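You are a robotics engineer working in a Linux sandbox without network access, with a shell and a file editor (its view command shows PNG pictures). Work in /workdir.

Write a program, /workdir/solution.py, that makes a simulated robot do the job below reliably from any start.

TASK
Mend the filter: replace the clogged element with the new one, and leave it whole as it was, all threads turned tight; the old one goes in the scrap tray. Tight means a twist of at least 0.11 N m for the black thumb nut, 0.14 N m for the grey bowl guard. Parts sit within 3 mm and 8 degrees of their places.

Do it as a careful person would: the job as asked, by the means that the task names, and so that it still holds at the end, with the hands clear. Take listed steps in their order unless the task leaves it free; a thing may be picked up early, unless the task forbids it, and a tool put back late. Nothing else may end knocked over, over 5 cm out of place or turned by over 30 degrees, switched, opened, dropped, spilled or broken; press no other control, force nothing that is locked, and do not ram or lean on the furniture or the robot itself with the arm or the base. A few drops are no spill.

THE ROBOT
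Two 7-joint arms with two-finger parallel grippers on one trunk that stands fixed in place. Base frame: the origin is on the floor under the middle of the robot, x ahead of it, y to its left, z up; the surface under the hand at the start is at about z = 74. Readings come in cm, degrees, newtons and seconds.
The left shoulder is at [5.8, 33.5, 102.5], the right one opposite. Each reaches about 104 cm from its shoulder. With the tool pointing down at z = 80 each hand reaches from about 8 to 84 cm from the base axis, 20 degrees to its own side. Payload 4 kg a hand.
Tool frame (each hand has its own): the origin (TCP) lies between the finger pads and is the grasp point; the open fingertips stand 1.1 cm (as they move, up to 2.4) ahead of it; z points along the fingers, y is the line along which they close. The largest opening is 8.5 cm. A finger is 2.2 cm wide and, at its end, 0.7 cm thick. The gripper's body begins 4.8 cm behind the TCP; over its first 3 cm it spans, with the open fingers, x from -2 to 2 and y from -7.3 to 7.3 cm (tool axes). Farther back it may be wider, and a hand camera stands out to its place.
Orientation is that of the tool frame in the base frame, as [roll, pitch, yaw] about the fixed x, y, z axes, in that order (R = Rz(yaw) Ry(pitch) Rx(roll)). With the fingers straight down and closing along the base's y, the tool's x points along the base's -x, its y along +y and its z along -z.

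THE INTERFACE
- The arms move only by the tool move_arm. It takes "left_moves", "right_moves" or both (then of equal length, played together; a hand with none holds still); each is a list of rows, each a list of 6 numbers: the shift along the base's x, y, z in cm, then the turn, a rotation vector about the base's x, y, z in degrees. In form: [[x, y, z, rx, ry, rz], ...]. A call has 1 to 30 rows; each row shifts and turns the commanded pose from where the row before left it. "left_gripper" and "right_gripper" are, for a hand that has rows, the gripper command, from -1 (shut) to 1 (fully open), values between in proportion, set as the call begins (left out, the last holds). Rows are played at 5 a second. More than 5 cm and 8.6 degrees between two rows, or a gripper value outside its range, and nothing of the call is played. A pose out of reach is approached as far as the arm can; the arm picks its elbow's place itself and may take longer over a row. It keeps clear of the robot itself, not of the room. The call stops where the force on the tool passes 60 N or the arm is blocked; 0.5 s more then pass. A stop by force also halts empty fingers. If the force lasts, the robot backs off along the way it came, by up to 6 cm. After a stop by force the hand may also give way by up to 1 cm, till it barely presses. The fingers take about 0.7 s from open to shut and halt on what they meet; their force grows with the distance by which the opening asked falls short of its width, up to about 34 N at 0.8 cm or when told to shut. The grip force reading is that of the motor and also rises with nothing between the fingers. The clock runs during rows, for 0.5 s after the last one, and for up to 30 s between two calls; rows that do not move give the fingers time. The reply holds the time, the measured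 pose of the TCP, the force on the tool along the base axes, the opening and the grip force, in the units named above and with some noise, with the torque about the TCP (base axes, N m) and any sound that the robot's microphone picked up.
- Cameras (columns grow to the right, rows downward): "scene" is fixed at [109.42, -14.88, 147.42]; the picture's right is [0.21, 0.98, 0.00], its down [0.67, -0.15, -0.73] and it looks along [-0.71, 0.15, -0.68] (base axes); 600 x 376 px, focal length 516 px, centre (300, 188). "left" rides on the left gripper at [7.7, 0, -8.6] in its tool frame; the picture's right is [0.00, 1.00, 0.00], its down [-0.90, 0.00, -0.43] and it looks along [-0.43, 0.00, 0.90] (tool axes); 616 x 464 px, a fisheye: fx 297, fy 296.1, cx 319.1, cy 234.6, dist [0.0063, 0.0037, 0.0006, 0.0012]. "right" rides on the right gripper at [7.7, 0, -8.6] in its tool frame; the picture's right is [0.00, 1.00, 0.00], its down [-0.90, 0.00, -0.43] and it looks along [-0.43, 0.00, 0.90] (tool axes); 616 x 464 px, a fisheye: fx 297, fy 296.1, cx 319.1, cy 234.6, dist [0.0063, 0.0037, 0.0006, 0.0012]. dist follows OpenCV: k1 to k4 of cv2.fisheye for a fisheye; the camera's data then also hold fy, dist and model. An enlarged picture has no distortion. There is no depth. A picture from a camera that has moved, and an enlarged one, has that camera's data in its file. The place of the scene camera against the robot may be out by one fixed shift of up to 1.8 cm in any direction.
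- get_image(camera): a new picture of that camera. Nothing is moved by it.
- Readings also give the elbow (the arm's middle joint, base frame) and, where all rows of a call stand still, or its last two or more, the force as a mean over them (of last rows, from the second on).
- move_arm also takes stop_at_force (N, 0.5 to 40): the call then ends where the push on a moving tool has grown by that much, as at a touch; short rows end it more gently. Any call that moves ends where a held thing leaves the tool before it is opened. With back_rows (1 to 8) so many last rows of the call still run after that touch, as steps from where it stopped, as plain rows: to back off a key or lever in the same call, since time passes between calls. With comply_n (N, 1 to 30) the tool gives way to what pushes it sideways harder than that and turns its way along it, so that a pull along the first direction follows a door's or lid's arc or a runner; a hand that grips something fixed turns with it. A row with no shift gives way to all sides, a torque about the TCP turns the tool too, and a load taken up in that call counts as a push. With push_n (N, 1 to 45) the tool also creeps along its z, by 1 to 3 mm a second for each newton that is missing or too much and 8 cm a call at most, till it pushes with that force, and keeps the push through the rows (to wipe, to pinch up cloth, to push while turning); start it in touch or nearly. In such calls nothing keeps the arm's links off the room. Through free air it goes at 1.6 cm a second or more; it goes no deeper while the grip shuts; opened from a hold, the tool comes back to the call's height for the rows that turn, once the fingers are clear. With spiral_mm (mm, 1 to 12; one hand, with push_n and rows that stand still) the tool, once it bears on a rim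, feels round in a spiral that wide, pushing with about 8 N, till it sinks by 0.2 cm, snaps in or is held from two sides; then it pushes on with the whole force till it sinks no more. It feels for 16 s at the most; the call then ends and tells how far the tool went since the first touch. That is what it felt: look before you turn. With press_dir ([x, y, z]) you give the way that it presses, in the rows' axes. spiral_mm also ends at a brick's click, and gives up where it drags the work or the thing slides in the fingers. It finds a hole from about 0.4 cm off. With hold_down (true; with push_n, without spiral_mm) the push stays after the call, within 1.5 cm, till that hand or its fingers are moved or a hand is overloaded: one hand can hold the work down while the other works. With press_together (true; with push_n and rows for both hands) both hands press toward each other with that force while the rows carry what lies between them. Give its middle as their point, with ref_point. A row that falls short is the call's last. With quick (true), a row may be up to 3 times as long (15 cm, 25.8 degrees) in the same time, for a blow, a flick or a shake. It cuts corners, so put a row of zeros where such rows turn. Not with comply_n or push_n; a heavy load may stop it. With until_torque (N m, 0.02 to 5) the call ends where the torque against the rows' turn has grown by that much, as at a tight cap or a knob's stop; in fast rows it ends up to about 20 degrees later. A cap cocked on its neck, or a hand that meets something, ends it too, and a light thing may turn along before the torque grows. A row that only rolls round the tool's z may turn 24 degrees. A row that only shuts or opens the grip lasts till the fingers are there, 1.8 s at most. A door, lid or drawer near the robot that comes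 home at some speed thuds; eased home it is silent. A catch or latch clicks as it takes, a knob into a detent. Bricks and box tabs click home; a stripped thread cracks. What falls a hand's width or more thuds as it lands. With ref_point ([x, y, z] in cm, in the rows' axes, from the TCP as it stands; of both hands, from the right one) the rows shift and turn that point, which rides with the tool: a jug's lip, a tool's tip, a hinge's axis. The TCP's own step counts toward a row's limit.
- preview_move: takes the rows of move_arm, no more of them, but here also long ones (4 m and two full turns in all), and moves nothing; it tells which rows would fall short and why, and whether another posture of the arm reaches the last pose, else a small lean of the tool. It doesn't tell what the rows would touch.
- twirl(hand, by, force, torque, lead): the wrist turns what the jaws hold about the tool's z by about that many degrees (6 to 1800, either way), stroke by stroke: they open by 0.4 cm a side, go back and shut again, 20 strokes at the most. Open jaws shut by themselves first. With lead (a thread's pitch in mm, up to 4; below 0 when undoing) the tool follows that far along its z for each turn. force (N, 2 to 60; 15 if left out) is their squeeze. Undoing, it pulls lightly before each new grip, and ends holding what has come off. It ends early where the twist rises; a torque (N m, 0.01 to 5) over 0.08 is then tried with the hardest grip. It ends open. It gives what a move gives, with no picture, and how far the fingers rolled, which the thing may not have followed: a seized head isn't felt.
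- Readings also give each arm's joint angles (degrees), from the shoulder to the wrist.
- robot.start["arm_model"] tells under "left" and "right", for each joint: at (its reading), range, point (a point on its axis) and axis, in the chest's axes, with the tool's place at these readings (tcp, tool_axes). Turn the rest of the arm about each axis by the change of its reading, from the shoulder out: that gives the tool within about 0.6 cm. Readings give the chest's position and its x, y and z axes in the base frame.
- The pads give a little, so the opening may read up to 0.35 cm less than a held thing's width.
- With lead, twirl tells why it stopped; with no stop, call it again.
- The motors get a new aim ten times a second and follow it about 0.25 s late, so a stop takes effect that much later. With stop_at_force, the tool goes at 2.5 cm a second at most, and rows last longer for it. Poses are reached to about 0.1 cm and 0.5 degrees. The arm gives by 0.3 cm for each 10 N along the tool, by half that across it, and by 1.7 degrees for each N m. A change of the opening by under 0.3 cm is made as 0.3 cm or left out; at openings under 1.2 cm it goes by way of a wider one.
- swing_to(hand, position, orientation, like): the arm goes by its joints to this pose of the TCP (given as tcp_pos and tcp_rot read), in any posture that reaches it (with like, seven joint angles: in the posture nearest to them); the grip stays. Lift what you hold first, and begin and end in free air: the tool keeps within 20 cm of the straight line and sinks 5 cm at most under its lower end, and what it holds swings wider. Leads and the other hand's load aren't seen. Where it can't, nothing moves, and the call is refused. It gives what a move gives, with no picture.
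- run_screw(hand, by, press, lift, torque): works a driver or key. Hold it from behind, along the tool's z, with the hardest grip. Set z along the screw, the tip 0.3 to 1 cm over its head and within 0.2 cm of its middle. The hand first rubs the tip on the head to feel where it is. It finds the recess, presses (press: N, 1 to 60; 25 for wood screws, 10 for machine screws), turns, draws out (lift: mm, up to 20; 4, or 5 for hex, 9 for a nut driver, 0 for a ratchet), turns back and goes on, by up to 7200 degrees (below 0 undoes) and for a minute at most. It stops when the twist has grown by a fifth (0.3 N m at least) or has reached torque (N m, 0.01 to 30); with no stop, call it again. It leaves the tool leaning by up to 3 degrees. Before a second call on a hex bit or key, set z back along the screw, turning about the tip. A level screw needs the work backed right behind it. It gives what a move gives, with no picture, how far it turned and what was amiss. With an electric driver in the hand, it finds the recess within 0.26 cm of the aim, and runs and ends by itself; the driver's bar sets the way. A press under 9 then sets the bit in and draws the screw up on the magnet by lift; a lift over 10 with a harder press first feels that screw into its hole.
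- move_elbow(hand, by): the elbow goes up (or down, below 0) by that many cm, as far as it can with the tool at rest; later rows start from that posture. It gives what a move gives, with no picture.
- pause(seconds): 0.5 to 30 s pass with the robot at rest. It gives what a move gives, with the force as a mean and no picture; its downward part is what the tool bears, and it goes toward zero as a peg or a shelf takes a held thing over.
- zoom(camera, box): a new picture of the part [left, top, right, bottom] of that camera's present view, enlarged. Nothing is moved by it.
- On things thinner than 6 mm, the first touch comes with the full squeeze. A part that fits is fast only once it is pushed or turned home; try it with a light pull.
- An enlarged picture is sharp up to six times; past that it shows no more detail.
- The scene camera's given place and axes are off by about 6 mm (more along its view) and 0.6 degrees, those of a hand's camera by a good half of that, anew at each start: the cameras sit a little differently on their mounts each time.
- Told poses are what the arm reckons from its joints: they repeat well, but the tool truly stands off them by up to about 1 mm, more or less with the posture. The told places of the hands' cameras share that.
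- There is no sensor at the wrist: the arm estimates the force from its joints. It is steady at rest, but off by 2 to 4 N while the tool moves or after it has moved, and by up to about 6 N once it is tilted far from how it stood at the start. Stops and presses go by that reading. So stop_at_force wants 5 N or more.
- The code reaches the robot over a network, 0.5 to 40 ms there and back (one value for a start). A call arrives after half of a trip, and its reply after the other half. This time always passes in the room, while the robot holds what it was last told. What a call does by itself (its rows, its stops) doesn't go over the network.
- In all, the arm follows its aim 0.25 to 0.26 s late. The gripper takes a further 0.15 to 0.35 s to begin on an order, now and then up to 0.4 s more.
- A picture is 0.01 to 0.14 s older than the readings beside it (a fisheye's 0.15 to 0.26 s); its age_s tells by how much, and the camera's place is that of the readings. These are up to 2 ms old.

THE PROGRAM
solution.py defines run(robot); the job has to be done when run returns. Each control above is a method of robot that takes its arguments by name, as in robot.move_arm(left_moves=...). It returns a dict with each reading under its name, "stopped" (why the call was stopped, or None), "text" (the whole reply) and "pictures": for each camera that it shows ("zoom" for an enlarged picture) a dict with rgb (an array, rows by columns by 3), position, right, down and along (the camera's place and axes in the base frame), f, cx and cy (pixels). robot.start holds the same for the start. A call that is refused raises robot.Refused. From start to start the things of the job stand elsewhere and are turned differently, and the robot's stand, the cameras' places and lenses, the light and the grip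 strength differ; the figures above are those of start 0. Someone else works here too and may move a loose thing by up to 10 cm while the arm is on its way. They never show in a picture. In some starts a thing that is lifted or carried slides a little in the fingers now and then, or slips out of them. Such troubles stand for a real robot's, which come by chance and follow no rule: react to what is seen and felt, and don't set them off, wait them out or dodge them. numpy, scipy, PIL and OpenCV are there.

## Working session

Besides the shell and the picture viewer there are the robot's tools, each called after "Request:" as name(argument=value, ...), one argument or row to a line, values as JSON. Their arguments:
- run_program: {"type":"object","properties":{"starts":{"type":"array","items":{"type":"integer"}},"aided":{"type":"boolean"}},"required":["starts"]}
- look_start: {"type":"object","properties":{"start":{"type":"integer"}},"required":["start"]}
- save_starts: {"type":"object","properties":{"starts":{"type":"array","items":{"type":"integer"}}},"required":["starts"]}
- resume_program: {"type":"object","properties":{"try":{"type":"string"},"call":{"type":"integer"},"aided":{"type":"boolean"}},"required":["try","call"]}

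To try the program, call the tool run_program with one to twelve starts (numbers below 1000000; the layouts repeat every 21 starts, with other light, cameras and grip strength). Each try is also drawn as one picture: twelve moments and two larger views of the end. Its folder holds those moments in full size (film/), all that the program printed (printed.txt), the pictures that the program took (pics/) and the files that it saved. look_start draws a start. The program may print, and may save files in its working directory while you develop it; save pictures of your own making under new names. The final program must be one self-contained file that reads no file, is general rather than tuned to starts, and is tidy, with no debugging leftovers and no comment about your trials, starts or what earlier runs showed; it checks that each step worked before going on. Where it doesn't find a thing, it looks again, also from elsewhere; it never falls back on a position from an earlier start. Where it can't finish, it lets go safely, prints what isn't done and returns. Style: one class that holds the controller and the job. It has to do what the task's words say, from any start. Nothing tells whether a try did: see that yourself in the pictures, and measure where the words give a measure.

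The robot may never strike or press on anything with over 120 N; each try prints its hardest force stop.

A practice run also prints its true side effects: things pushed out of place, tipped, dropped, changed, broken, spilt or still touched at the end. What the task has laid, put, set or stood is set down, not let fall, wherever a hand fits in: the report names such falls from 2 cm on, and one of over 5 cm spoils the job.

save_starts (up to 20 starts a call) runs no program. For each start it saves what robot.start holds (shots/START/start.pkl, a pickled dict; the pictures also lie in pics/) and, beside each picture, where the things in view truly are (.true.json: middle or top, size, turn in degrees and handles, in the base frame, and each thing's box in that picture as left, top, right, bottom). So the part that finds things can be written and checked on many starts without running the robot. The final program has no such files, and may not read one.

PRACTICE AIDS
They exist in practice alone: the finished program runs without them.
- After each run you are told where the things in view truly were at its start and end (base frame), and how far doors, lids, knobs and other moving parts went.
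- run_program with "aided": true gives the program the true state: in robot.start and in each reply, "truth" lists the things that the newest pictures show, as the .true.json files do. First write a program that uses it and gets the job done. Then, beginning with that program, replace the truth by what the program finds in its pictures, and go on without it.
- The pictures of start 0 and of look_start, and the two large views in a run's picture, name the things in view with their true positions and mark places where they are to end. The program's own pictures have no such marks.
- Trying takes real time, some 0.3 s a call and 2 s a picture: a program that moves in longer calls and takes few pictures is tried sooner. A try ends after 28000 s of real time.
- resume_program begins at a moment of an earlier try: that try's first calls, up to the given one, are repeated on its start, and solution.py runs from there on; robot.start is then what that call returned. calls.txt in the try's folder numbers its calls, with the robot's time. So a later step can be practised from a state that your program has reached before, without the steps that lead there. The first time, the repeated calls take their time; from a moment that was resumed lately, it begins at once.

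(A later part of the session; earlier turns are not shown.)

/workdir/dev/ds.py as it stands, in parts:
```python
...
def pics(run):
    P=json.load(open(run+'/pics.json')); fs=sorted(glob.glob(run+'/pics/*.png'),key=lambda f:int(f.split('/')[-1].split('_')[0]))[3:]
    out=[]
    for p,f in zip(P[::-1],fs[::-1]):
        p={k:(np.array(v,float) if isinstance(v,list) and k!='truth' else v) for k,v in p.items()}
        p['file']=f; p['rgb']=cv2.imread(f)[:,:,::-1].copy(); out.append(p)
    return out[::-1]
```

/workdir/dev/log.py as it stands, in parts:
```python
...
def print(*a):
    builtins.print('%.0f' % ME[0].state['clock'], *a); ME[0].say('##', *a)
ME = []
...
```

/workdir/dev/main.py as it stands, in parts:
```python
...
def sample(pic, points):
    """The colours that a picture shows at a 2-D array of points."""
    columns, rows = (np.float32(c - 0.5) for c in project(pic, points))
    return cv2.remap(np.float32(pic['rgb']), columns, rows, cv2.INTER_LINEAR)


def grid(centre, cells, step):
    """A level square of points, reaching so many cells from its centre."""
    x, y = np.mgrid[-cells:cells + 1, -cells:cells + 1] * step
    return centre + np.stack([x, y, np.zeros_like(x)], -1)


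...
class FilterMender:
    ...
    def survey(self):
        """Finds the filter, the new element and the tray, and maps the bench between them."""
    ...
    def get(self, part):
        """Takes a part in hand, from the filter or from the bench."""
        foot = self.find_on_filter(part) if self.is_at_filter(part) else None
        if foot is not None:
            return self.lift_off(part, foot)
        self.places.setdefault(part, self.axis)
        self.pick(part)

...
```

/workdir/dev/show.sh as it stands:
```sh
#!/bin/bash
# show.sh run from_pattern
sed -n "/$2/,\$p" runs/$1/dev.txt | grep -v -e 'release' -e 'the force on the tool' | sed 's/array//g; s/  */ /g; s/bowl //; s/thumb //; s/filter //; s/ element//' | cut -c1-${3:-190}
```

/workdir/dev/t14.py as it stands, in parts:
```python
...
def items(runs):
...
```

```bash
cd /workdir; cat runs/023_start29/dev.txt | cut -c1-150; cat runs/023_start29/calls.txt; for a in "38 222" "40 217" ; do set -- $a; echo == $1; dev/show.sh 023_start$1 "DROP thumb" 170 | grep -v "best_posture.*->\|spot" | head -90; done
```

```text
   6.6 find_filter -> ..  
   8.4 calibrate RAISED RuntimeError('the hand does not get to its place')
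   8.4 ## Stopped: the hand does not get to its place. Not done: take off the bowl guard, take off the filter cover, take off the thumb nut, take off 
1 3.0 s move_arm
2 4.9 s move_arm
3 4.9 s get_image
4 6.6 s move_arm
5 6.7 s get_image
6 8.4 s move_arm
== 38
 220.2 !!! DROP nut [ 3.72 -9.76 5.96]
 221.5 ## The nut: dropped on purpose.
 227.8 inspect nut [ 69.47 -24.69 74.02] -> [ 67.98 -23.46 74.88 0. 0. 1. ] (([0.64, 0.76]), [([68.1, -23.4, 74.6], 0, 13.0)]) 
 229.7 inspect nut [ 67.98 -23.46 74.88] -> [ 67.96 -23.44 74.8 0. 0. 1. ] (([0.64, 0.81]), [([68.1, -23.4, 74.6], 0, 13.0)]) 
 232.7 measure nut [ 67.96 -23.44 74.2 ] -> [ 67.99 -23.39 74. ] 
 242.8 take_hold nut [ 67.98 -23.38 74.02] 0 -> None (([-0.01, -0. , 2.77]), 2.51, 30.3) 
 247.5 sink [ 72.25 -31.93 74.02] 136.2 0 -> -0.01 [-15 72 -51 49 50 74 113] 
 250.1 measure nut [ 72.22 -31.88 74.01] -> [ 72.49 -31.95 73.86] 
 250.1 === STEP take_off baffle
 254.8 measure baffle [ 65.75 -14.93 83.32] -> [ 65.73 -14.89 82.95] 
 254.8 find_on_baffle -> [ 65.7 -14.86 83.02] ('gap', ([-0.05, 0.07, 0. ])) 
 260.2 take_hold baffle [ 65.7 -14.86 83.02] 0 -> None (([-0.02, -0. , 2.5 ]), 3.08, 29.7) 
 263.1 !!! DROP baffle [-6.12 3.01 11.06]
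 264.4 ## The baffle: dropped on purpose.
 270.1 measure baffle [ 65.75 -14.93 83.32] -> None 
 270.1 find_on_baffle -> None 
 273.0 inspect baffle [ 59.63 -11.92 74.02] -> None (([0., 0.]), []) 
 290.1 inspect baffle [49.34 8.41 74.02] -> [49.22 8.44 74.29 0. 0. 1. ] (([0.39, 0.97]), [([49.2, 8.5, 74.4], 0, 82.0)]) 
 293.1 measure baffle [49.22 8.44 73.84] -> [49.2 8.36 74.05] 
 297.2 take_hold baffle [49.2 8.38 74.02] 0 -> None (([-0.02, -0. , 2.51]), 3.08, 29.1) 
 302.1 sink [46.25 -5.43 74.02] -70.58 0 -> 0.0 [ 28 45 -8 97 9 37 -112] 
 304.7 measure baffle [46.23 -5.43 74.02] -> [46.21 -5.4 74.03] 
 304.7 === STEP scrap clogged
 309.1 find_tray .. [ 62.5 -26.68 74.02] -> True [ 66.88 -35.05 74.02] 
 312.5 measure clogged [ 65.75 -14.93 80.12] -> [ 65.83 -15.01 79.98] 
 312.5 find_on_clogged -> [ 65.81 -14.91 79.82] ('gap', ([0.06, 0.02, 0. ])) 
 318.8 take_hold clogged [ 65.81 -14.91 79.82] 0 -> None (([ 0.02, -0. , 3.37]), 2.47, 30.2) 
 325.1 sink [ 66.88 -35.05 74.42] -106.62 0 -> -0.01 [ -1 55 0 67 0 56 -103] 
 327.7 measure clogged [ 66.86 -35.04 74.41] -> [ 66.84 -34.97 74.38] 
 329.7 find_tray .. [ 66.88 -35.05 74.02] -> True [ 67. -34.68 74.02] 
 329.7 === STEP put_on new
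 334.4 inspect new [68.75 -8.21 74.02] -> [68.74 -8.58 75.35 0. 0. 1. ] (([0.42, 0.82]), [([68.7, -8.4, 75.6], 0, 23.0)]) 
 340.4 measure new [68.74 -8.58 73.75] -> [68.68 -8.47 74.04] 
 346.5 take_hold new [68.67 -8.48 74.02] 0 -> None (([0.01, 0. , 3.47]), 2.47, 30.1) 
 351.5 !!! DROP new [-0.05 0.08 12.11]
 352.6 ## The new: dropped on purpose.
 357.2 measure new [ 65.75 -14.93 80.12] -> [ 65.83 -14.83 79.86] 
 357.2 find_on_new -> [ 65.81 -14.85 79.82] ('gap', ([0.06, 0.08, 0. ])) 
 357.2 === STEP put_on baffle
 361.5 inspect baffle [46.23 -5.43 74.02] -> [46.17 -5.38 74.31 0. 0. 1. ] (([0.42, 0.96]), [([46.2, -5.3, 74.4], 0, 88.0)]) 
 364.5 measure baffle [46.17 -5.38 73.86] -> [46.26 -5.33 74.02] 
 368.6 take_hold baffle [46.26 -5.33 74.02] 0 -> None (([-0.04, -0. , 2.49]), 3.04, 29.8) 
 376.4 sink [ 65.75 -14.93 83.02] 49.53 0 -> 0.0 [ 6 54 -24 58 21 70 20] 
 379.9 measure baffle [ 65.75 -14.93 83.32] -> [ 65.76 -14.93 82.97] 
 379.9 find_on_baffle -> [ 65.78 -14.9 83.02] ('gap', ([0.03, 0.03, 0. ])) 
 379.9 === STEP put_on nut
 384.2 inspect nut [ 72.22 -31.88 74.01] -> [ 72.41 -31.89 74.59 0. 0. 1. ] (([0.56, 0.84]), [([72.5, -31.8, 74.6], 0, 31.0)]) 
 389.0 measure nut [ 72.41 -31.89 73.99] -> [ 72.46 -31.93 73.9 ] 
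 399.1 take_hold nut [ 72.41 -31.88 74.02] 0 -> None (([-0.06, -0. , 2.78]), 2.51, 30.1) 
 405.1 !!! DROP nut [-0.04 0.08 11.87]
 406.4 ## The nut: dropped on purpose.
 411.0 measure nut [ 65.75 -14.93 84.22] -> None 
 411.0 find_on_nut -> None 
 418.6 inspect nut [ 81.34 -13.17 74.02] -> [ 81.34 -13.19 74.88 0. 0. 1. ] (([0.53, 0.87]), [([81.4, -13.1, 74.6], 180, -115.0)]) 
 421.6 measure nut [ 81.34 -13.19 74.28] -> [ 81.45 -13.06 74.12] 
 427.5 take_hold nut [ 81.43 -13.08 74.02] 21 -> None (([-0.26, 0. , 2.78]), 2.24, 29.8) 
 434.7 sink [ 65.75 -14.93 84.52] 44.88 21 -> -0.61 [ -7 44 -31 86 18 35 18] 
 439.5 measure nut [ 65.75 -14.93 84.22] -> [ 65.67 -14.96 83.84] 
 439.5 find_on_nut -> [ 65.73 -14.91 83.97] ('gap', ([-0.02, 0.02, 0.05])) 
 594.2 tighten nut [ 65.73 -14.91 83.97] RAISED RuntimeError('it does not get tight')
 594.2 ## The nut: it does not get tight.
 599.0 measure nut [ 65.75 -14.93 84.22] -> [ 65.69 -15.02 83.93] 
 599.0 find_on_nut -> [ 65.74 -14.92 83.75] ('gap', ([-0.01, 0.01, -0.17])) 
 746.6 tighten nut [ 65.74 -14.92 83.75] RAISED RuntimeError('it does not get tight')
 746.6 ## The nut: it does not get tight.
 751.6 measure nut [ 65.75 -14.93 84.22] -> [ 65.74 -15.01 83.92] 
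 751.6 find_on_nut -> [ 65.78 -14.94 83.81] ('gap', ([ 0.02, -0.01, -0.11])) 
 899.0 tighten nut [ 65.78 -14.94 83.81] RAISED RuntimeError('it does not get tight')
 899.0 ## The nut: it does not get tight.
 903.8 measure nut [ 65.75 -14.93 84.22] -> [ 65.72 -15.04 83.9 ] 
 903.8 find_on_nut -> [ 65.78 -14.95 83.73] ('gap', ([ 0.03, -0.02, -0.19])) 
1049.6 tighten nut [ 65.78 -14.95 83.73] RAISED RuntimeError('it does not get tight')
1049.6 ## The nut: it does not get tight.
1054.7 measure nut [ 65.75 -14.93 84.22] -> [ 65.65 -14.93 83.97] 
1054.7 find_on_nut -> [ 65.68 -14.89 83.88] ('gap', ([-0.07, 0.04, -0.04])) 
1201.1 tighten nut [ 65.68 -14.89 83.88] RAISED RuntimeError('it does not get tight')
1201.1 ## The nut: it does not get tight.
1205.9 measure nut [ 65.75 -14.93 84.22] -> [ 65.65 -14.99 83.96] 
1205.9 find_on_nut -> [ 65.7 -14.9 83.78] ('gap', ([-0.05, 0.03, -0.14])) 
1350.1 tighten nut [ 65.7 -14.9 83.78] RAISED RuntimeError('it does not get tight')
1350.1 ## The nut: it does not get tight.
1354.9 measure nut [ 65.75 -14.93 84.22] -> [ 65.7 -14.9 83.93] 
1354.9 find_on_nut -> [ 65.7 -14.9 83.93] ('gap', ([-0.05, 0.03, 0.01])) 
1515.4 tighten nut [ 65.7 -14.9 83.93] RAISED RuntimeError('it does not get tight')
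1515.4 ## The nut: it does not get tight.
1517.8 ## Stopped: gave up on the nut. Not done: fit the thumb nut, fit the cover, fit the guard
== 40
 215.5 !!! DROP nut [1.74 9.15 7.76]
 216.7 ## The nut: dropped on purpose.
 222.8 inspect nut [58.81 5.14 74.1 ] -> None (([-0., 0.]), [([54.7, 2.1, 74.6], 180, -152.0)]) 
 227.5 inspect nut [54.82 2.12 74.1 ] -> [54.87 2.02 74.74 0. 0. 1. ] (([0.55, 0.91]), [([54.7, 2.1, 74.6], 180, -152.0)]) 
 231.8 measure nut [54.87 2.02 74.14] -> [54.8 2.04 73.95] 
 236.3 take_hold nut [54.79 2.13 74.1 ] 0 -> None (([-0.02, 0. , 2.55]), 2.28, 41.3) 
 242.6 sink [59.07 6.49 74.1 ] 141.91 0 -> -0.0 [ 19 74 -56 50 55 76 80] 
 245.2 measure nut [59.04 6.59 74.1 ] -> [59.09 6.55 73.97] 
 245.2 === STEP take_off baffle
 249.4 measure baffle [57.07 -4.01 83.4 ] -> [57.05 -3.99 82.91] 
 249.4 find_on_baffle -> [56.97 -3.92 83.1 ] ('gap', ([-0.1 , 0.09, 0. ])) 
 255.2 take_hold baffle [56.97 -3.92 83.1 ] 0 -> None (([-0.01, 0. , 2.5 ]), 3.04, 41.8) 
 259.7 !!! DROP baffle [-15.55 -7.54 2.43]
 261.0 ## The baffle: dropped on purpose.
 267.9 inspect baffle [ 41.52 -11.54 74.1 ] -> [ 41.38 -12.44 74.29 0. 0. 1. ] (([0.43, 0.97]), [([41.3, -12.4, 74.4], 0, -3.0)]) 
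 270.9 measure baffle [ 41.38 -12.44 73.84] -> [ 41.33 -12.42 73.92] 
 274.9 take_hold baffle [ 41.25 -12.35 74.1 ] 0 -> None (([-0.04, -0. , 2.55]), 3.04, 42.3) 
 278.3 sink [ 41.57 -11.51 74.1 ] 136.6 0 -> 0.0 [ -3 54 -55 111 60 49 51] 
 281.0 measure baffle [ 41.56 -11.46 74.1 ] -> [ 41.67 -11.52 73.89] 
 281.0 === STEP scrap clogged
 284.2 find_tray .. [36.32 -1.26 74.1 ] -> True [36.07 -1.01 74.1 ] 
 288.3 measure clogged [57.07 -4.01 80.2 ] -> [57.04 -4.07 79.71] 
 288.3 find_on_clogged -> [56.96 -4. 79.9 ] ('gap', ([-0.11, 0.01, 0. ])) 
 292.8 take_hold clogged [56.96 -4. 79.9 ] 0 -> None (([-0.05, 0. , 3.44]), 2.4, 41.4) 
 296.7 !!! DROP clogged [-9.27 1.27 6.24]
 298.0 ## The clogged: dropped on purpose.
 303.2 find_tray .. [36.07 -1.01 74.1 ] -> True [35.82 -0.76 74.1 ] 
 307.7 inspect clogged [47.8 -2.73 74.1 ] -> None (([0.53, 0. ]), [([43.2, 7.2, 75.3], 90, 126.0)]) 
 313.2 inspect clogged [57.63 6.15 74.1 ] -> None (([0.35, 0. ]), [([43.2, 7.2, 75.3], 90, 126.0)]) 
 317.0 inspect clogged [43.29 7.17 75.35] -> [43.37 7.17 75.35 0.81 0.59 0. ] (([0.96, 0. ]), [([43.2, 7.2, 75.3], 90, 126.0)]) 
 331.9 take_hold clogged [43.37 7.17 74.1 ] 0 -> None (([-0.06, 0. , 2.5 ]), 3.2, 42.0) 
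 336.9 sink [46.07 -4.51 74.1 ] -24.24 0 -> -0.04 [ 21 47 -22 95 25 42 -80] 
 339.6 turn_over clogged [43.37 7.17 75.35] [0.81 0.59 0. ] -> None [ 20 42 -24 94 22 47 -78] 
 343.6 inspect clogged [46.06 -4.53 74.06] -> [45.65 -4.42 75.35 0.42 0.91 0. ] (([0.98, 0. ]), [([45.7, -4.4, 75.3], 90, 155.0)]) 
 350.8 take_hold clogged [45.65 -4.42 74.1 ] 0 -> None (([0.02, 0. , 2.51]), 3.2, 41.7) 
 355.9 sink [ 41.07 -19.51 74.1 ] -23.35 0 -> -0.04 [ 6 38 -19 119 27 26 -70] 
 358.4 turn_over clogged [45.65 -4.42 75.35] [0.42 0.91 0. ] -> None [ 2 32 -24 117 22 35 -65] 
 362.4 inspect clogged [ 41.14 -19.52 74.06] -> [ 40.92 -19.48 75.35 -0.42 -0.91 0. ] (([0.98, 0. ]), [([40.9, -19.4, 75.3], 90, 157.0)]) 
 374.1 take_hold clogged [ 40.24 -20.93 75.35] 60 -> None (([-1.86, -0. , 2.29]), 2.4, 41.7) 
 382.2 sink [ 41.07 -19.51 74.1 ] 66.65 60 -> 0.02 [-64 81 -49 135 49 -9 61] 
 384.7 turn_over clogged [ 40.92 -19.48 75.35] [-0.42 -0.91 0. ] -> None [-66 75 -57 137 46 -4 56] 
 389.9 inspect clogged [ 41.15 -19.41 74.12] -> [ 41.16 -19.63 75.29 0. 0. 1. ] (([0.43, 0.87]), []) 
 392.9 measure clogged [ 41.16 -19.63 73.69] -> [ 41.06 -19.61 73.88] 
 398.7 take_hold clogged [ 41.11 -19.5 74.1 ] 0 -> None (([-0.02, 0. , 3.36]), 2.4, 41.7) 
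 404.0 sink [35.82 -0.76 74.5 ] 62.49 0 -> 0.01 [ 21 47 -39 106 42 43 -22] 
 406.5 measure clogged [35.81 -0.67 74.51] -> [35.86 -0.83 74.29] 
 408.6 find_tray .. [35.82 -0.76 74.1 ] -> True [36.07 -0.76 74.1 ] 
 408.6 === STEP put_on new
 411.8 inspect new [49.39 4.39 74.1 ] -> [49.28 4.71 75.47 0. 0. 1. ] (([0.31, 0.84]), [([49.2, 4.8, 75.6], 0, -48.0)]) 
 414.9 measure new [49.28 4.71 73.87] -> None 
 414.9 ## The new: it is no longer where it was seen.
 421.7 inspect new [49.28 4.71 74.1 ] -> None (([0.18, 0. ]), [([45.7, -1.3, 75.6], 0, -45.0)]) 
 427.9 inspect new [45.73 -1.26 74.1 ] -> [45.86 -1.35 75.35 0. 0. 1. ] (([0.33, 0.86]), [([45.7, -1.3, 75.6], 0, -45.0)]) 
 432.1 measure new [45.86 -1.35 73.75] -> [45.75 -1.29 73.91] 
 437.2 take_hold new [45.86 -1.28 74.1 ] 0 -> None (([-0.01, 0. , 3.49]), 2.48, 41.5) 
 441.8 !!! DROP new [-0.04 0.02 12.16]
 443.1 ## The new: dropped on purpose.
 447.9 measure new [57.07 -4.01 80.2 ] -> [57. -3.97 79.74] 
 447.9 find_on_new -> [57.09 -3.96 79.9 ] ('gap', ([0.02, 0.05, 0. ])) 
 447.9 === STEP put_on baffle
 452.4 inspect baffle [ 41.56 -11.46 74.1 ] -> [ 41.64 -11.58 74.26 0. 0. 1. ] (([0.36, 0.96]), [([41.6, -11.5, 74.4], 0, -2.0)]) 
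 456.0 measure baffle [ 41.64 -11.58 73.81] -> [ 41.72 -11.51 73.96] 
 461.8 take_hold baffle [ 41.78 -11.44 74.1 ] 0 -> None (([-0.02, -0. , 2.52]), 3.04, 41.9) 
 470.2 sink [57.07 -4.01 83.1 ] 46.46 0 -> 0.02 [ 11 53 -38 69 32 68 -4] 
 473.6 measure baffle [57.07 -4.01 83.4 ] -> [56.99 -4.03 82.95] 
 473.6 find_on_baffle -> [57.05 -3.96 83.1 ] ('gap', ([-0.02, 0.05, 0. ])) 
 473.6 === STEP put_on nut
 476.9 inspect nut [59.04 6.59 74.1 ] -> [59.09 6.51 74.82 0. 0. 1. ] (([0.56, 0.91]), [([59.0, 6.6, 74.6], 180, -106.0)]) 
 483.0 measure nut [59.09 6.51 74.22] -> [59.13 6.55 73.97] 
 489.2 take_hold nut [59.16 6.48 74.1 ] 0 -> None (([0.05, 0. , 2.58]), 2.28, 42.2) 
 495.0 sink [57.07 -4.01 84.6 ] -68.09 0 -> -0.61 [ 21 47 -15 69 12 64 -105] 
 498.9 measure nut [57.07 -4.01 84.3 ] -> [57.02 -3.97 83.85] 
 498.9 find_on_nut -> [57.04 -4.02 83.94] ('gap', ([-0.03, -0.01, -0.06])) 
 648.1 tighten nut [57.04 -4.02 83.94] RAISED RuntimeError('it does not get tight')
 648.1 ## The nut: it does not get tight.
 653.0 measure nut [57.07 -4.01 84.3 ] -> [57.03 -3.97 83.89] 
 653.0 find_on_nut -> [57.02 -4. 83.93] ('gap', ([-0.05, 0.01, -0.07])) 
 801.6 tighten nut [57.02 -4. 83.93] RAISED RuntimeError('it does not get tight')
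 801.6 ## The nut: it does not get tight.
 806.6 measure nut [57.07 -4.01 84.3 ] -> [56.98 -4.02 83.96] 
 806.6 find_on_nut -> [56.98 -3.99 83.9 ] ('gap', ([-0.08, 0.02, -0.1 ])) 
 950.7 tighten nut [56.98 -3.99 83.9 ] RAISED RuntimeError('it does not get tight')
 950.7 ## The nut: it does not get tight.
 955.6 measure nut [57.07 -4.01 84.3 ] -> [57.05 -3.96 83.93] 
 955.6 find_on_nut -> [57.04 -4. 84. ] ('gap', ([-0.03, 0.01, 0. ])) 
1116.5 tighten nut [57.04 -4. 84. ] RAISED RuntimeError('it does not get tight')
1116.5 ## The nut: it does not get tight.
1121.5 measure nut [57.07 -4.01 84.3 ] -> [57. -3.98 83.92] 
1121.5 find_on_nut -> [57. -3.99 83.94] ('gap', ([-0.07, 0.02, -0.06])) 
1269.9 tighten nut [57. -3.99 83.94] RAISED RuntimeError('it does not get tight')
```

```bash
cd /workdir; cat > dev/t16.py <<'EOF'
from mock import *
def crop(run,t,c,h,r=2.0,n=200):
    P=[p for p in pics('runs/'+run) if p.get('model')!='fisheye']; p=min(P,key=lambda p:abs(p['clock']-t))
    im=sample(p,grid(np.array([*c,74+h]),n,r/n)); lo=np.percentile(im,2); 
    return np.uint8(255*np.clip(im/255,0,1)**0.55)
rows=[[crop('020_start1',279.7,(59.11,6.75),1.2),crop('020_start1',314.9,(65.83,-23.2),1.2),crop('020_start1',346.4,(66.52,-23.25),1.2),crop('020_start7',338.2,(70.98,-18.37),1.2)],
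[crop('020_start1',354.6,(68.61,-15.32),.9),crop('020_start1',398.3,(68.73,-15.58),1.5),crop('020_start1',430.5,(68.75,-15.08),.9),crop('020_start7',446.1,(45.09,8.26),1.5)],
[crop('020_start7',297.6,(70.72,-18.19),1.2),crop('020_start7',397.3,(70.89,-18.03),1.2),crop('020_start7',406.9,(45.29,8.28),.9),crop('020_start7',478.2,(45.5,8.37),.9)]]
cv2.imwrite('pics/m.png',np.vstack([np.hstack(r) for r in rows])[...,::-1])
EOF
python3 dev/t16.py
```

```text
(no output)
```

View /workdir/pics/m.png

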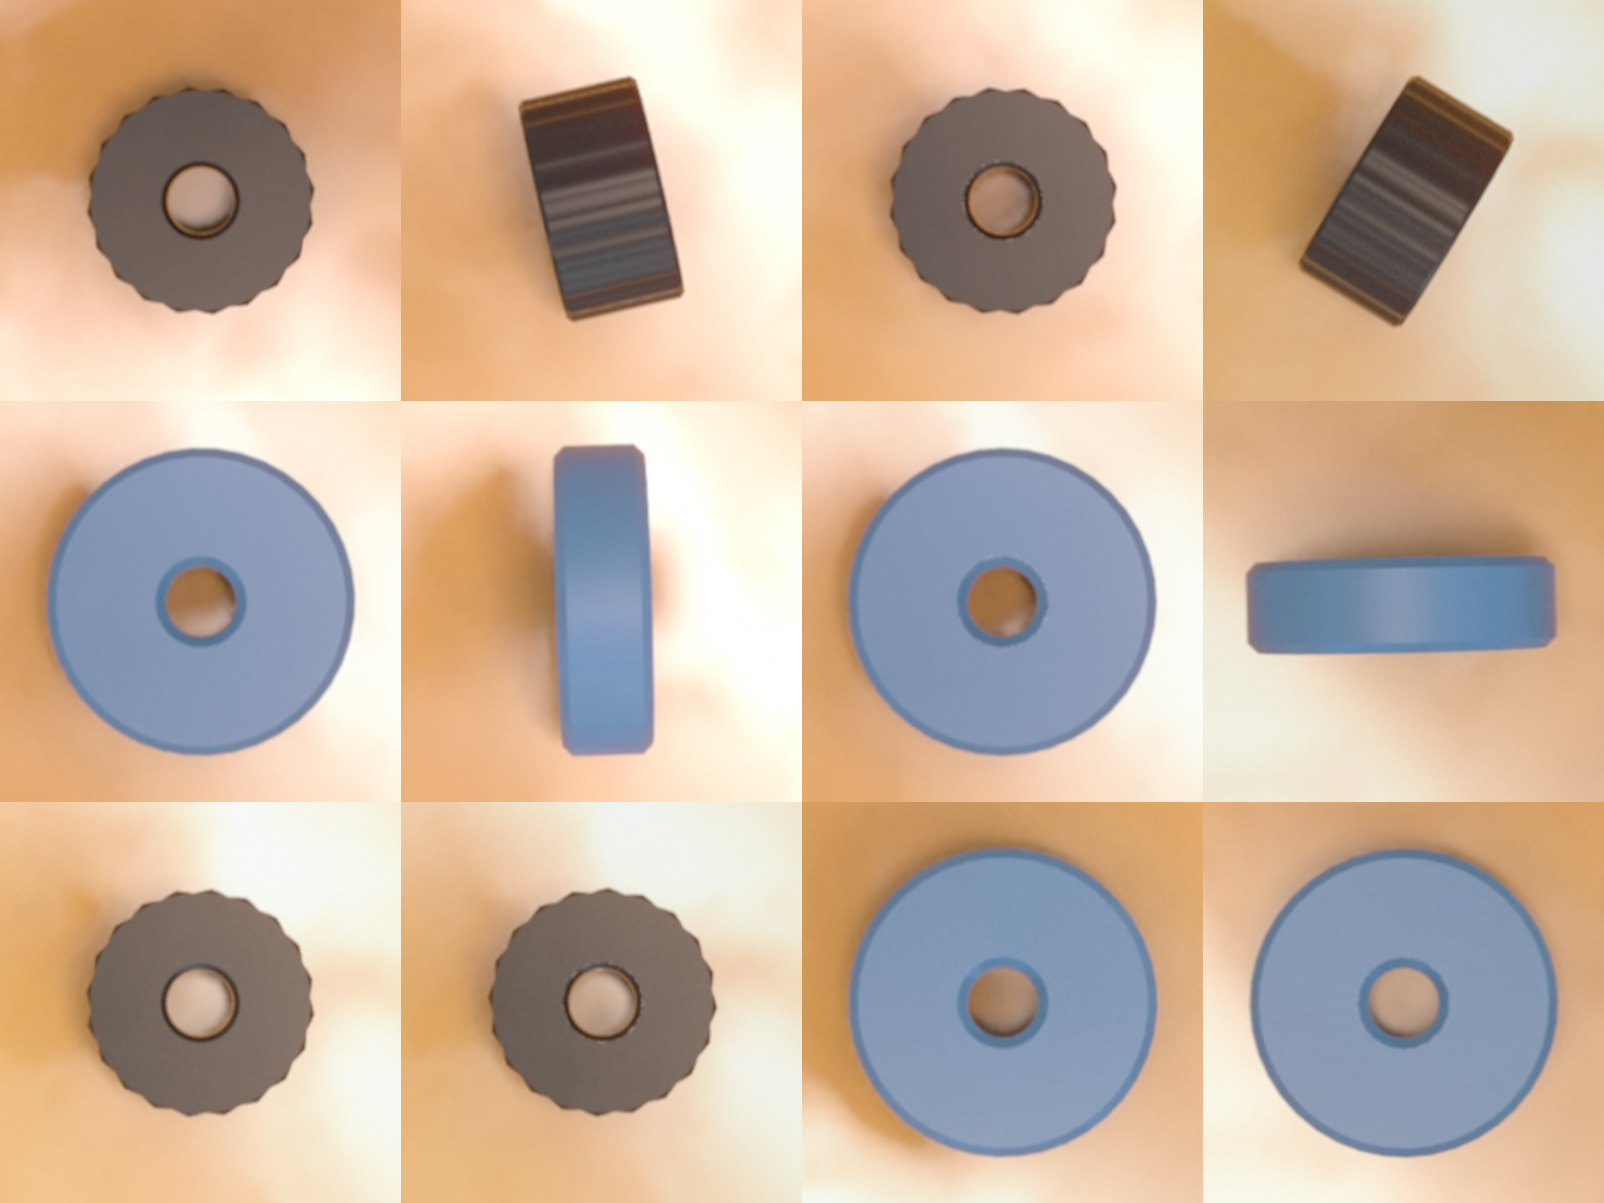

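```bash
cd /workdir; for a in "33 DROP" "39 DROP" "37 DROP" "31 DROP.clogged" "35 DROP.baffle" "41 put_on.new"; do set -- $a; echo == $1; dev/show.sh 023_start$1 "$2" 170 | grep -v "best_posture.*->\|spot" | awk '/inspect/{ if ($0 ~ /None/) {n++; if (n>9) next} } {print}' | head -${3:-26}; done
```

```text
== 33
 217.8 !!! DROP nut [ 2.55 -6.58 10.54]
 219.1 ## The nut: dropped on purpose.
 224.8 inspect nut [64.8 -3.79 74.04] -> None (([0.66, 0. ]), [([65.0, -3.3, 75.1], 151, 69.0)]) 
 229.6 inspect nut [64.88 -3.27 74.04] -> None (([0.66, 0. ]), [([65.0, -3.3, 75.1], 151, 69.0)]) 
 235.2 inspect nut [80.78 -9.6 75.19] -> None (([-0., 0.]), [([65.0, -3.3, 75.1], 151, 69.0)]) 
 245.1 inspect nut [49.76 -2.97 74.04] -> None (([0.35, 0. ]), [([65.0, -3.3, 75.1], 151, 69.0)]) 
 258.8 inspect nut [ 63. -14.4 75.19] -> None (([0.28, 0. ]), [([65.0, -3.3, 75.1], 151, 69.0)]) 
 262.1 inspect nut [ 67.2 -20.1 75.19] -> None (([0., 0.]), [([65.0, -3.3, 75.1], 151, 69.0)]) 
 276.8 inspect nut [41.54 -9.04 75.19] -> None (([0.35, 0. ]), [([65.0, -3.3, 75.1], 151, 69.0)]) 
 286.4 inspect nut [ 55.45 -21.41 75.19] -> None (([0.34, 0. ]), [([65.0, -3.3, 75.1], 151, 69.0)]) 
 289.5 inspect nut [ 57.1 -17.36 75.19] -> None (([0.02, 0. ]), [([65.0, -3.3, 75.1], 151, 69.0)]) 
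 317.2 ## The nut: it was not found.
 403.2 ## The nut: it was not found.
 405.7 ## The nut: lost.
 406.8 ## The nut: lost.
 406.8 ## The nut: lost.
 406.8 ## The nut: lost.
 406.8 ## The nut: lost.
 406.8 ## Stopped: gave up on the nut. Not done: take off the thumb nut, take off the baffle, scrap the clogged, fit the new element, fit the baffle, fit the thumb nut, f
== 39
 92.2 !!! DROP cover [-0.12 0. 12.43]
 93.5 ## The cover: dropped on purpose.
 97.2 measure cover [58.71 -0.73 78.93] -> None 
 97.2 measure cover [58.71 -0.73 80.93] -> None 
 97.2 measure cover [58.71 -0.73 82.93] -> None 
 97.2 measure cover [58.71 -0.73 84.93] -> None 
 97.2 find_on_filter cover -> None 
 104.8 inspect cover [ 68.08 -13.49 76.03] -> None (([0.26, 0. ]), [([58.9, -0.8, 84.1], 9, -42.0)]) 
 109.5 inspect cover [68.33 7.76 76.03] -> None (([0.42, 0. ]), [([58.9, -0.8, 84.1], 9, -42.0)]) 
 120.8 inspect cover [61.59 14.92 76.03] -> None (([0.32, 0. ]), [([58.9, -0.8, 84.1], 9, -42.0)]) 
 125.5 inspect cover [44.59 7.42 76.03] -> None (([0.28, 0. ]), [([58.9, -0.8, 84.1], 9, -42.0)]) 
 135.6 inspect cover [66.18 -9.64 74.03] -> None (([0.3, 0. ]), [([58.9, -0.8, 84.1], 9, -42.0)]) 
 141.1 inspect cover [74.37 -4.64 76.03] -> None (([0.37, 0. ]), [([58.9, -0.8, 84.1], 9, -42.0)]) 
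 146.0 inspect cover [ 61.12 -16.14 76.03] -> None (([0.2, 0. ]), [([58.9, -0.8, 84.1], 9, -42.0)]) 
 153.1 inspect cover [55.79 2.65 76.03] -> None (([0.41, 0. ]), [([58.9, -0.8, 84.1], 9, -42.0)]) 
 158.0 inspect cover [42.29 19.4 76.03] -> None (([0.5, 0. ]), [([58.9, -0.8, 84.1], 9, -42.0)]) 
 216.5 ## The cover: it was not found.
 222.8 measure cover [58.71 -0.73 78.93] -> [58.99 -1.37 78.59] 
 222.8 measure cover [58.71 -0.73 80.93] -> [60.08 -0.7 80.42] 
 222.8 measure cover [58.71 -0.73 82.93] -> None 
 222.8 measure cover [58.71 -0.73 84.93] -> None 
 222.8 find_on_filter cover -> None 
 332.2 ## The cover: it was not found.
 339.2 measure cover [58.71 -0.73 78.93] -> [58.95 -1.43 78.53] 
 339.2 measure cover [58.71 -0.73 80.93] -> [59.66 -0.98 79.63] 
 339.2 measure cover [58.71 -0.73 82.93] -> None 
== 37
 89.7 !!! DROP cover [ 0.03 0.02 11.14]
 91.0 ## The cover: dropped on purpose.
 94.7 measure cover [65.74 -7.73 78.87] -> None 
 94.7 measure cover [65.74 -7.73 80.87] -> None 
 94.7 measure cover [65.74 -7.73 82.87] -> None 
 94.7 measure cover [65.74 -7.73 84.87] -> None 
 94.7 find_on_filter cover -> None 
 100.2 inspect cover [ 65.73 -19.53 73.97] -> None (([0.39, 0. ]), [([66.0, -8.0, 84.0], 9, -45.0)]) 
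 105.2 inspect cover [55.73 5.48 75.97] -> None (([0.52, 0. ]), [([66.0, -8.0, 84.0], 9, -45.0)]) 
 112.0 inspect cover [75.98 2.73 75.97] -> None (([0.52, 0. ]), [([66.0, -8.0, 84.0], 9, -45.0)]) 
 123.0 inspect cover [83.7 -3.76 75.97] -> None (([0.52, 0. ]), [([66.0, -8.0, 84.0], 9, -45.0)]) 
 128.6 inspect cover [51.7 4.24 75.97] -> None (([0.5, 0. ]), [([66.0, -8.0, 84.0], 9, -45.0)]) 
 140.2 inspect cover [ 83.39 -15.05 75.97] -> None (([0.3, 0. ]), [([66.0, -8.0, 84.0], 9, -45.0)]) 
 144.2 inspect cover [ 79.64 -14.3 75.97] -> None (([0.24, 0. ]), [([66.0, -8.0, 84.0], 9, -45.0)]) 
 151.5 inspect cover [69.68 -9.89 75.97] -> None (([0.49, 0. ]), [([66.0, -8.0, 84.0], 9, -45.0)]) 
 156.5 inspect cover [49.68 12.36 75.97] -> None (([0.5, 0. ]), [([66.0, -8.0, 84.0], 9, -45.0)]) 
 182.1 inspect cover [60.45 -6.33 75.97] -> [63.49 -8.47 75.97 0.71 -0.71 0. ] (([0.71, 0. ]), [([66.0, -8.0, 84.0], 9, -45.0)]) 
 211.9 ## The cover: it was not found.
 217.7 measure cover [65.74 -7.73 78.87] -> [65.6 -8.63 78.19] 
 217.7 measure cover [65.74 -7.73 80.87] -> [66.91 -8.2 80.38] 
 217.7 measure cover [65.74 -7.73 82.87] -> None 
 217.7 measure cover [65.74 -7.73 84.87] -> None 
 217.7 find_on_filter cover -> None 
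 342.4 ## The cover: it was not found.
 347.5 measure cover [65.74 -7.73 78.87] -> [65.88 -8.35 78.72] 
 347.5 find_on_filter cover -> [65.8 -8.35 78.57] ('gap', ([ 0.06, -0.62, 0. ])) 
== 31
 286.5 !!! DROP clogged [-15.77 2.28 4.12]
 287.6 ## The clogged: dropped on purpose.
 292.8 find_tray .. [36. -0.99 73.99] -> True [36. -0.99 73.99] 
 296.7 inspect clogged [41.22 -1.71 73.99] -> None (([0.46, 0. ]), [([44.9, -2.6, 75.3], 90, 90.0)]) 
 302.9 inspect clogged [44.95 -2.64 75.24] -> [44.91 -2.64 75.24 -1. 0. 0. ] (([0.93, 0. ]), [([44.9, -2.6, 75.3], 90, 90.0)]) 
 313.2 take_hold clogged [44.91 -2.64 73.99] 14 -> None (([-0.43, -0. , 2.74]), 2.44, 32.6) 
 318.4 sink [ 41. -19.49 73.99] 141.7 14 -> 0.01 [-26 62 -64 110 53 54 78] 
 320.8 turn_over clogged [44.91 -2.64 75.24] [-1. 0. 0.] -> None [-28 57 -69 109 47 59 81] 
 324.3 inspect clogged [ 40.92 -19.47 74. ] -> [ 40.88 -19.58 75.24 -0.79 0.62 0. ] (([0.95, 0. ]), [([40.9, -19.6, 75.3], 90, 52.0)]) 
 333.2 turn_over clogged [ 40.88 -19.58 75.24] [-0.79 0.62 0. ] RAISED RuntimeError('it is not between the fingers')
 333.2 ## The clogged: it is not between the fingers.
 340.6 find_tray .. [36. -0.99 73.99] -> True [36. -0.99 73.99] 
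 348.6 inspect clogged [47.52 1.49 73.99] -> None (([0.35, 0.44]), [([35.4, -19.3, 75.3], 90, -62.0)]) 
 353.0 inspect clogged [ 35.4 -19.33 75.24] -> [ 35.4 -19.29 75.24 0.87 0.48 0. ] (([0.94, 0. ]), [([35.4, -19.3, 75.3], 90, -62.0)]) 
 364.9 take_hold clogged [ 34. -20.07 75.24] 60 -> None (([-1.97, -0. , 2.32]), 2.48, 32.9) 
 374.5 sink [ 41. -19.49 73.99] 66.7 60 -> 0.23 [-64 80 -49 135 48 -8 61] 
 376.9 turn_over clogged [ 35.4 -19.29 75.24] [0.87 0.48 0. ] -> None [-66 75 -57 138 45 -5 57] 
 381.8 inspect clogged [ 41. -19.45 74.22] -> [ 40.77 -19.73 75.41 0. 0. 1. ] (([0.44, 0.89]), [([40.8, -19.6, 75.6], 0, -77.0)]) 
 384.8 measure clogged [ 40.77 -19.73 73.81] -> [ 40.77 -19.68 73.97] 
 391.1 take_hold clogged [ 40.78 -19.67 73.99] 0 -> None (([-0.02, 0. , 3.47]), 2.48, 33.0) 
 396.4 sink [36. -0.99 74.39] 62.13 0 -> -0.04 [ 21 46 -38 106 42 42 -22] 
 398.9 measure clogged [35.95 -0.92 74.35] -> [36.01 -0.96 74.37] 
 400.9 find_tray .. [36. -0.99 73.99] -> True [35.75 -0.99 73.99] 
 400.9 === STEP put_on new
 404.9 inspect new [61.56 2.25 73.99] -> [61.46 2.43 75.35 0. 0. 1. ] (([0.4 , 0.83]), [([61.5, 2.4, 75.6], 0, 45.0)]) 
 407.9 measure new [61.46 2.43 73.75] -> [61.46 2.4 73.97] 
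== 35
 266.4 !!! DROP baffle [-5.15 2.33 12.08]
 267.7 ## The baffle: dropped on purpose.
 272.8 measure baffle [65.67 -0.77 83.28] -> None 
 272.8 find_on_baffle -> None 
 276.2 inspect baffle [60.52 1.56 73.98] -> None (([0.65, 0. ]), [([60.4, 6.4, 74.6], 7, 41.0)]) 
 280.8 inspect baffle [60.25 6.34 73.98] -> [60.23 6.3 74.51 0. 0. 1. ] (([0.39, 0.95]), [([60.4, 6.4, 74.6], 7, 41.0)]) 
 284.5 measure baffle [60.23 6.3 74.06] -> None 
 284.5 ## The baffle: it is no longer where it was seen.
 291.4 inspect baffle [60.23 6.3 73.98] -> None (([0., 0.]), [([66.2, 10.3, 74.4], 0, 52.0)]) 
 296.8 inspect baffle [66.08 10.25 73.98] -> [66.07 10.25 74.32 0. 0. 1. ] (([0.45, 0.96]), [([66.2, 10.3, 74.4], 0, 52.0)]) 
 299.9 measure baffle [66.07 10.25 73.87] -> [66.07 10.25 73.98] 
 304.6 take_hold baffle [66.07 10.25 73.98] 14 -> None (([-0.18, -0. , 2.79]), 3.08, 36.7) 
 310.2 sink [45.17 8.23 73.98] 76.83 14 -> -0.01 [ 18 55 -41 93 45 35 -1] 
 312.6 measure baffle [45.16 8.29 73.97] -> [45.14 8.31 73.97] 
 312.6 === STEP scrap clogged
 315.9 find_tray .. [53.17 16.23 73.98] -> True [52.92 16.48 73.98] 
 320.5 measure clogged [65.67 -0.77 80.08] -> [65.56 -0.71 79.77] 
 320.5 find_on_clogged -> [65.57 -0.71 79.78] ('gap', ([-0.11, 0.06, 0. ])) 
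 326.4 take_hold clogged [65.57 -0.71 79.78] 0 -> None (([-0.02, -0. , 3.49]), 2.53, 37.0) 
 330.6 !!! DROP clogged [-6.45 8.64 5.03]
 331.9 ## The clogged: dropped on purpose.
 337.3 find_tray .. [52.92 16.48 73.98] -> True [52.8 16.6 73.98] 
 341.5 inspect clogged [59.22 7.87 73.98] -> None (([0.31, 0. ]), [([54.3, 3.8, 75.3], 90, -177.0)]) 
 347.9 inspect clogged [54.3 3.8 75.23] -> [54.07 3.73 75.23 -0.03 1. 0. ] (([0.87, 0. ]), [([54.3, 3.8, 75.3], 90, -177.0)]) 
 356.2 take_hold clogged [54.13 2.13 75.23] 60 -> None (([-1.98, 0. , 2.36]), 2.43, 36.5) 
 366.9 sink [ 65.17 -23.77 73.98] 99.38 60 -> 0.09 [-35 93 -71 48 18 78 102] 
== 41
 281.1 === STEP put_on new
 286.7 inspect new [ 70.75 -20.32 74.04] -> [ 70.9 -20.3 75.46 0. 0. 1. ] (([0.3 , 0.86]), [([70.9, -20.3, 75.6], 0, -177.0)]) 
 289.6 measure new [ 70.9 -20.3 73.86] -> None 
 289.6 ## The new: it is no longer where it was seen.
 296.6 inspect new [ 70.9 -20.3 74.04] -> None (([0.22, 0. ]), [([73.1, -26.1, 75.6], 0, -176.0)]) 
 301.9 inspect new [ 72.96 -26.06 74.04] -> [ 73.1 -26.06 75.47 0. 0. 1. ] (([0.34, 0.85]), [([73.1, -26.1, 75.6], 0, -176.0)]) 
 305.0 measure new [ 73.1 -26.06 73.87] -> [ 73.13 -26.13 73.97] 
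 311.6 take_hold new [ 73.13 -26.09 74.04] 0 -> None (([-0. , 0. , 3.36]), 2.48, 27.6) 
 321.6 sink [62.23 -4.24 79.84] 96.2 0 -> -0.01 [ 10 61 -43 57 39 73 48] 
 325.6 measure new [62.23 -4.24 80.14] -> [62.23 -4.24 79.82] 
 325.6 find_on_new -> [62.22 -4.23 79.84] ('gap', ([-0. , 0.01, 0. ])) 
 325.6 === STEP put_on baffle
 330.2 inspect baffle [ 63.67 -25.68 74.04] -> [ 63.64 -25.7 74.32 0. 0. 1. ] (([0.46, 0.96]), [([63.7, -25.7, 74.4], 0, -52.0)]) 
 333.3 measure baffle [ 63.64 -25.7 73.87] -> [ 63.68 -25.67 73.99] 
 339.6 take_hold baffle [ 63.68 -25.64 74.04] 0 -> None (([0.06, 0. , 2.55]), 3.08, 28.0) 
 348.6 sink [62.23 -4.24 83.04] 97.55 0 -> -0.0 [ 10 60 -43 56 38 75 50] 
 352.3 measure baffle [62.23 -4.24 83.34] -> [62.21 -4.32 82.94] 
 352.3 find_on_baffle -> [62.2 -4.26 83.04] ('gap', ([-0.03, -0.02, 0. ])) 
 352.3 === STEP put_on nut
 355.6 inspect nut [59.18 6.78 74.06] -> [59.19 6.79 74.86 0. 0. 1. ] (([0.52, 0.89]), [([59.2, 6.8, 74.6], 0, -5.0)]) 
 358.7 measure nut [59.19 6.79 74.26] -> [59.19 6.79 73.98] 
 365.0 take_hold nut [59.19 6.83 74.04] 0 -> None (([-0. , 0. , 2.57]), 2.25, 28.0) 
 370.1 sink [62.23 -4.24 84.54] 96.88 0 -> 0.01 [ 11 59 -43 55 36 77 50] 
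 373.7 measure nut [62.23 -4.24 84.24] -> [62.21 -4.25 84.46] 
 373.7 find_on_nut -> [62.21 -4.24 84.47] ('gap', ([-0.01, -0. , 0.53])) 
 500.6 tighten nut [62.21 -4.24 84.47] -> None (([62.21, -4.24, 86.48]), 71.0, 3) 
```

```bash
cd /workdir; cat > dev/x4.py <<'EOF'
class X(Dev):
    def play(self, rows, **k):
        n=len(rows); aim=self.aim+np.array(rows)[:,:3].sum(0)
        try: return super().play(rows, **k)
        except RuntimeError as e: builtins.print('ERR', e)
        finally: builtins.print('%.1f'%self.state['clock'], n, aim, self.tcp, self.state['right_tcp_rot'], self.state['right_joint angles'], [ (a,b) for a,b in self.state.items() if not a.startswith(('left','right_','chest','text','truth','pictures','clock'))])
    def run(self):
        builtins.print(self.shoulder, self.tcp, self.yaw, self.state['right_joint angles'])
        self.survey()
def run(robot):
    ME.append(X(robot)); ME[0].run()
EOF
cat dev/main.py dev/log.py dev/x4.py > solution.py
```

```text
(no output)
```

Request:
run_program(
  starts=[29,34],
  aided=true,
)

```text
start 29: the program crashed; ended at 27 s after 24 calls; force stops 0; side effects: none; picture: runs/024_start29/film.png
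truly, at the start (base frame, cm): new element middle [76.0, -9.7, 75.6], turned -39.0 degrees; clear filter cover middle [65.8, -7.8, 83.0], turned -45.0 degrees; grey bowl guard middle [65.8, -7.8, 82.7], turned -45.0 degrees; clogged element middle [65.8, -7.8, 81.4], turned -45.0 degrees; scrap tray top [53.0, 9.2, 74.4], turned -45.0 degrees; scrap tray middle [53.0, 9.2, 75.4], turned -45.0 degrees
truly, at the end (base frame, cm): new element middle [76.0, -9.7, 75.6], turned -39.0 degrees; blue baffle middle [65.8, -7.8, 83.4], turned -45.0 degrees; clear filter cover middle [65.8, -7.8, 83.0], turned -45.0 degrees; black thumb nut middle [65.8, -7.8, 84.5], turned -45.0 degrees; grey bowl guard middle [65.8, -7.8, 82.7], turned -45.0 degrees; clogged element middle [65.8, -7.8, 81.4], turned -45.0 degrees; scrap tray top [53.0, 9.2, 74.4], turned -45.0 degrees; scrap tray middle [53.0, 9.2, 75.4], turned -45.0 degrees; leaflet middle [80.6, 12.4, 87.3], turned -44.0 degrees
24 94.  ] [ 53.52  -5.96 103.54] [179.3, 9.2, 166.1] [175.3, -50.4, 94.8, 73.2, 59.8, 95.2, 97.8] [('stopped', None), ('right hand out of reach, approached as far as the arm can', 'row 1 (row 1: joint 1 at its end (1 is at the shoulder); short by 0.5 cm and 6.0 degrees)'), ("right joints allow a turn about the tool's z of", [270.0, -80.0])]
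ERR the hand does not get to its place
12.5 40 [65.44 -8.24 90.5 ] [ 53.72  -6.2  103.51] [179.1, 9.6, 163.0] [175.2, -50.8, 94.2, 73.4, 60.8, 95.7, 94.6] [('stopped', None), ('right hand out of reach, approached as far as the arm can', 'row 1 (row 1: joint 1 at its end (1 is at the shoulder); short by 0.3 cm and 5.0 degrees)'), ("right joints allow a turn about the tool's z of", [270.0, -80.0])]
14.4 1 [ 53.72  -6.2  103.51] [ 53.73  -6.21 103.52] [179.1, 9.6, 162.7] [175.2, -50.8, 94.3, 73.3, 60.8, 95.7, 94.3] [('stopped', None), ("right joints allow a turn about the tool's z of", [270.0, -80.0])]
ERR the hand does not get to its place
15.4 6 [ 65.86  -7.77 103.51] [ 53.71  -6.44 103.45] [179.8, 9.4, 162.8] [175.5, -50.9, 94.6, 72.9, 60.7, 96.4, 94.6] [('stopped', None), ('right hand out of reach, approached as far as the arm can', 'row 2 (row 2: joint 1 at its end (1 is at the shoulder); short by 2.5 cm and 0.0 degrees)'), ("right joints allow a turn about the tool's z of", [270.0, -80.0])]
ERR the hand does not get to its place
26.5 69 [65.86 -7.77 86.89] [61.99 -7.63 92.76] [179.3, 9.2, 161.8] [175.4, -65.5, 95.1, 69.4, 74.3, 92.1, 97.8] [('stopped', None), ("right joints allow a turn about the tool's z of", [0.0, 0.0])]
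Traceback (most recent call last):
  File "solution.py", line 1101, in run
    ME.append(X(robot)); ME[0].run()
                         ~~~~~~~~~^^
  File "solution.py", line 1099, in run
    self.survey()
    ~~~~~~~~~~~^^
  File "solution.py", line 694, in survey
    views = self.find_filter() + self.calibrate()
                                 ~~~~~~~~~~~~~~^^
  File "solution.py", line 1064, in g
    r = f(self, *a, **k)
  File "solution.py", line 533, in calibrate
    self.feel_bench_height(solve()[6:])
    ~~~~~~~~~~~~~~~~~~~~~~^^^^^^^^^^^^^
  File "solution.py", line 545, in feel_bench_height
    raise RuntimeError('the guard was not felt')
RuntimeError: the guard was not felt

start 34: the program ran to its end; ended at 31 s after 25 calls; force stops 0; side effects: none; picture: runs/024_start34/film.png
truly, at the start (base frame, cm): new element middle [76.4, -21.1, 75.6], turned 169.0 degrees; clear filter cover middle [65.8, -7.8, 83.0], turned -45.0 degrees; grey bowl guard middle [65.8, -7.8, 82.7], turned -45.0 degrees; clogged element middle [65.8, -7.8, 81.4], turned -45.0 degrees; scrap tray top [53.0, 9.2, 74.4], turned -45.0 degrees; scrap tray middle [53.0, 9.2, 75.4], turned -45.0 degrees
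truly, at the end (base frame, cm): new element middle [76.4, -21.1, 75.6], turned 169.0 degrees; blue baffle middle [65.8, -7.8, 83.4], turned -45.0 degrees; clear filter cover middle [65.8, -7.8, 83.0], turned -45.0 degrees; black thumb nut middle [65.8, -7.8, 84.5], turned -45.0 degrees; grey bowl guard middle [65.8, -7.8, 82.7], turned -45.0 degrees; clogged element middle [65.8, -7.8, 81.4], turned -45.0 degrees; scrap tray top [53.0, 9.2, 74.4], turned -45.0 degrees; leaflet middle [81.4, 4.2, 87.3], turned -46.0 degrees; scrap tray middle [53.0, 9.2, 75.4], turned -45.0 degrees
e
9.9 16 [65.68 -8.   90.5 ] [ 52.93  -5.73 104.06] [179.5, 9.8, 168.3] [175.2, -50.9, 92.1, 74.0, 61.4, 96.6, 98.2] [('stopped', None), ('right hand out of reach, approached as far as the arm can', 'row 1 (row 1: joint 1 at its end (1 is at the shoulder); short by 1.1 cm and 6.0 degrees)'), ("right joints allow a turn about the tool's z of", [270.0, -80.0])]
ERR the hand does not get to its place
10.8 28 [65.68 -8.   94.  ] [ 53.07  -5.83 104.  ] [179.5, 9.8, 167.0] [175.4, -52.5, 89.8, 73.8, 63.5, 98.5, 96.1] [('stopped', None), ('right hand out of reach, approached as far as the arm can', 'row 1 (row 1: joint 1 at its end (1 is at the shoulder); short by 0.5 cm and 6.0 degrees)'), ("right joints allow a turn about the tool's z of", [270.0, -80.0])]
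ERR the hand does not get to its place
12.3 40 [65.68 -8.   90.5 ] [ 53.36  -5.94 103.96] [179.0, 9.9, 163.9] [175.3, -52.3, 90.4, 73.5, 63.4, 98.2, 93.6] [('stopped', None), ('right hand out of reach, approached as far as the arm can', 'row 1 (row 1: joint 1 at its end (1 is at the shoulder); short by 0.4 cm and 6.0 degrees)'), ("right joints allow a turn about the tool's z of", [270.0, -80.0])]
13.9 1 [ 53.36  -5.94 103.96] [ 53.36  -5.95 103.96] [179.0, 9.9, 163.9] [175.3, -52.3, 90.4, 73.6, 63.4, 98.2, 93.6] [('stopped', None), ("right joints allow a turn about the tool's z of", [270.0, -80.0])]
ERR the hand does not get to its place
14.9 6 [ 65.62  -7.84 103.96] [ 53.35  -6.22 103.96] [179.5, 9.8, 164.0] [175.3, -51.4, 92.1, 73.4, 62.1, 97.6, 94.4] [('stopped', None), ('right hand out of reach, approached as far as the arm can', 'row 2 (row 2: joint 1 at its end (1 is at the shoulder); short by 2.5 cm and 0.0 degrees)'), ("right joints allow a turn about the tool's z of", [270.0, -80.0])]
29.7 71 [65.62 -7.84 86.89] [64.27 -7.88 89.03] [179.0, 10.1, 163.0] [175.2, -72.7, 90.2, 69.0, 83.5, 93.5, 98.9] [('stopped', "stopped in row 8 (right hand): the force on the tool changed by as much as was asked; the commanded pose now lies on the row's line, as far along as the tool got"), ("right joints allow a turn about the tool's z of", [270.0, -70.0]), ('stopped in row 8 (right hand)', "the force on the tool changed by as much as was asked; the commanded pose now lies on the row's line, as far along as the tool got")]
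31.2 3 [64.27 -7.88 91.14] [64.21 -7.97 91.01] [179.0, 10.1, 163.0] [175.4, -71.0, 89.6, 67.5, 82.4, 94.9, 99.9] [('stopped', None), ("right joints allow a turn about the tool's z of", [0.0, 0.0])]
```

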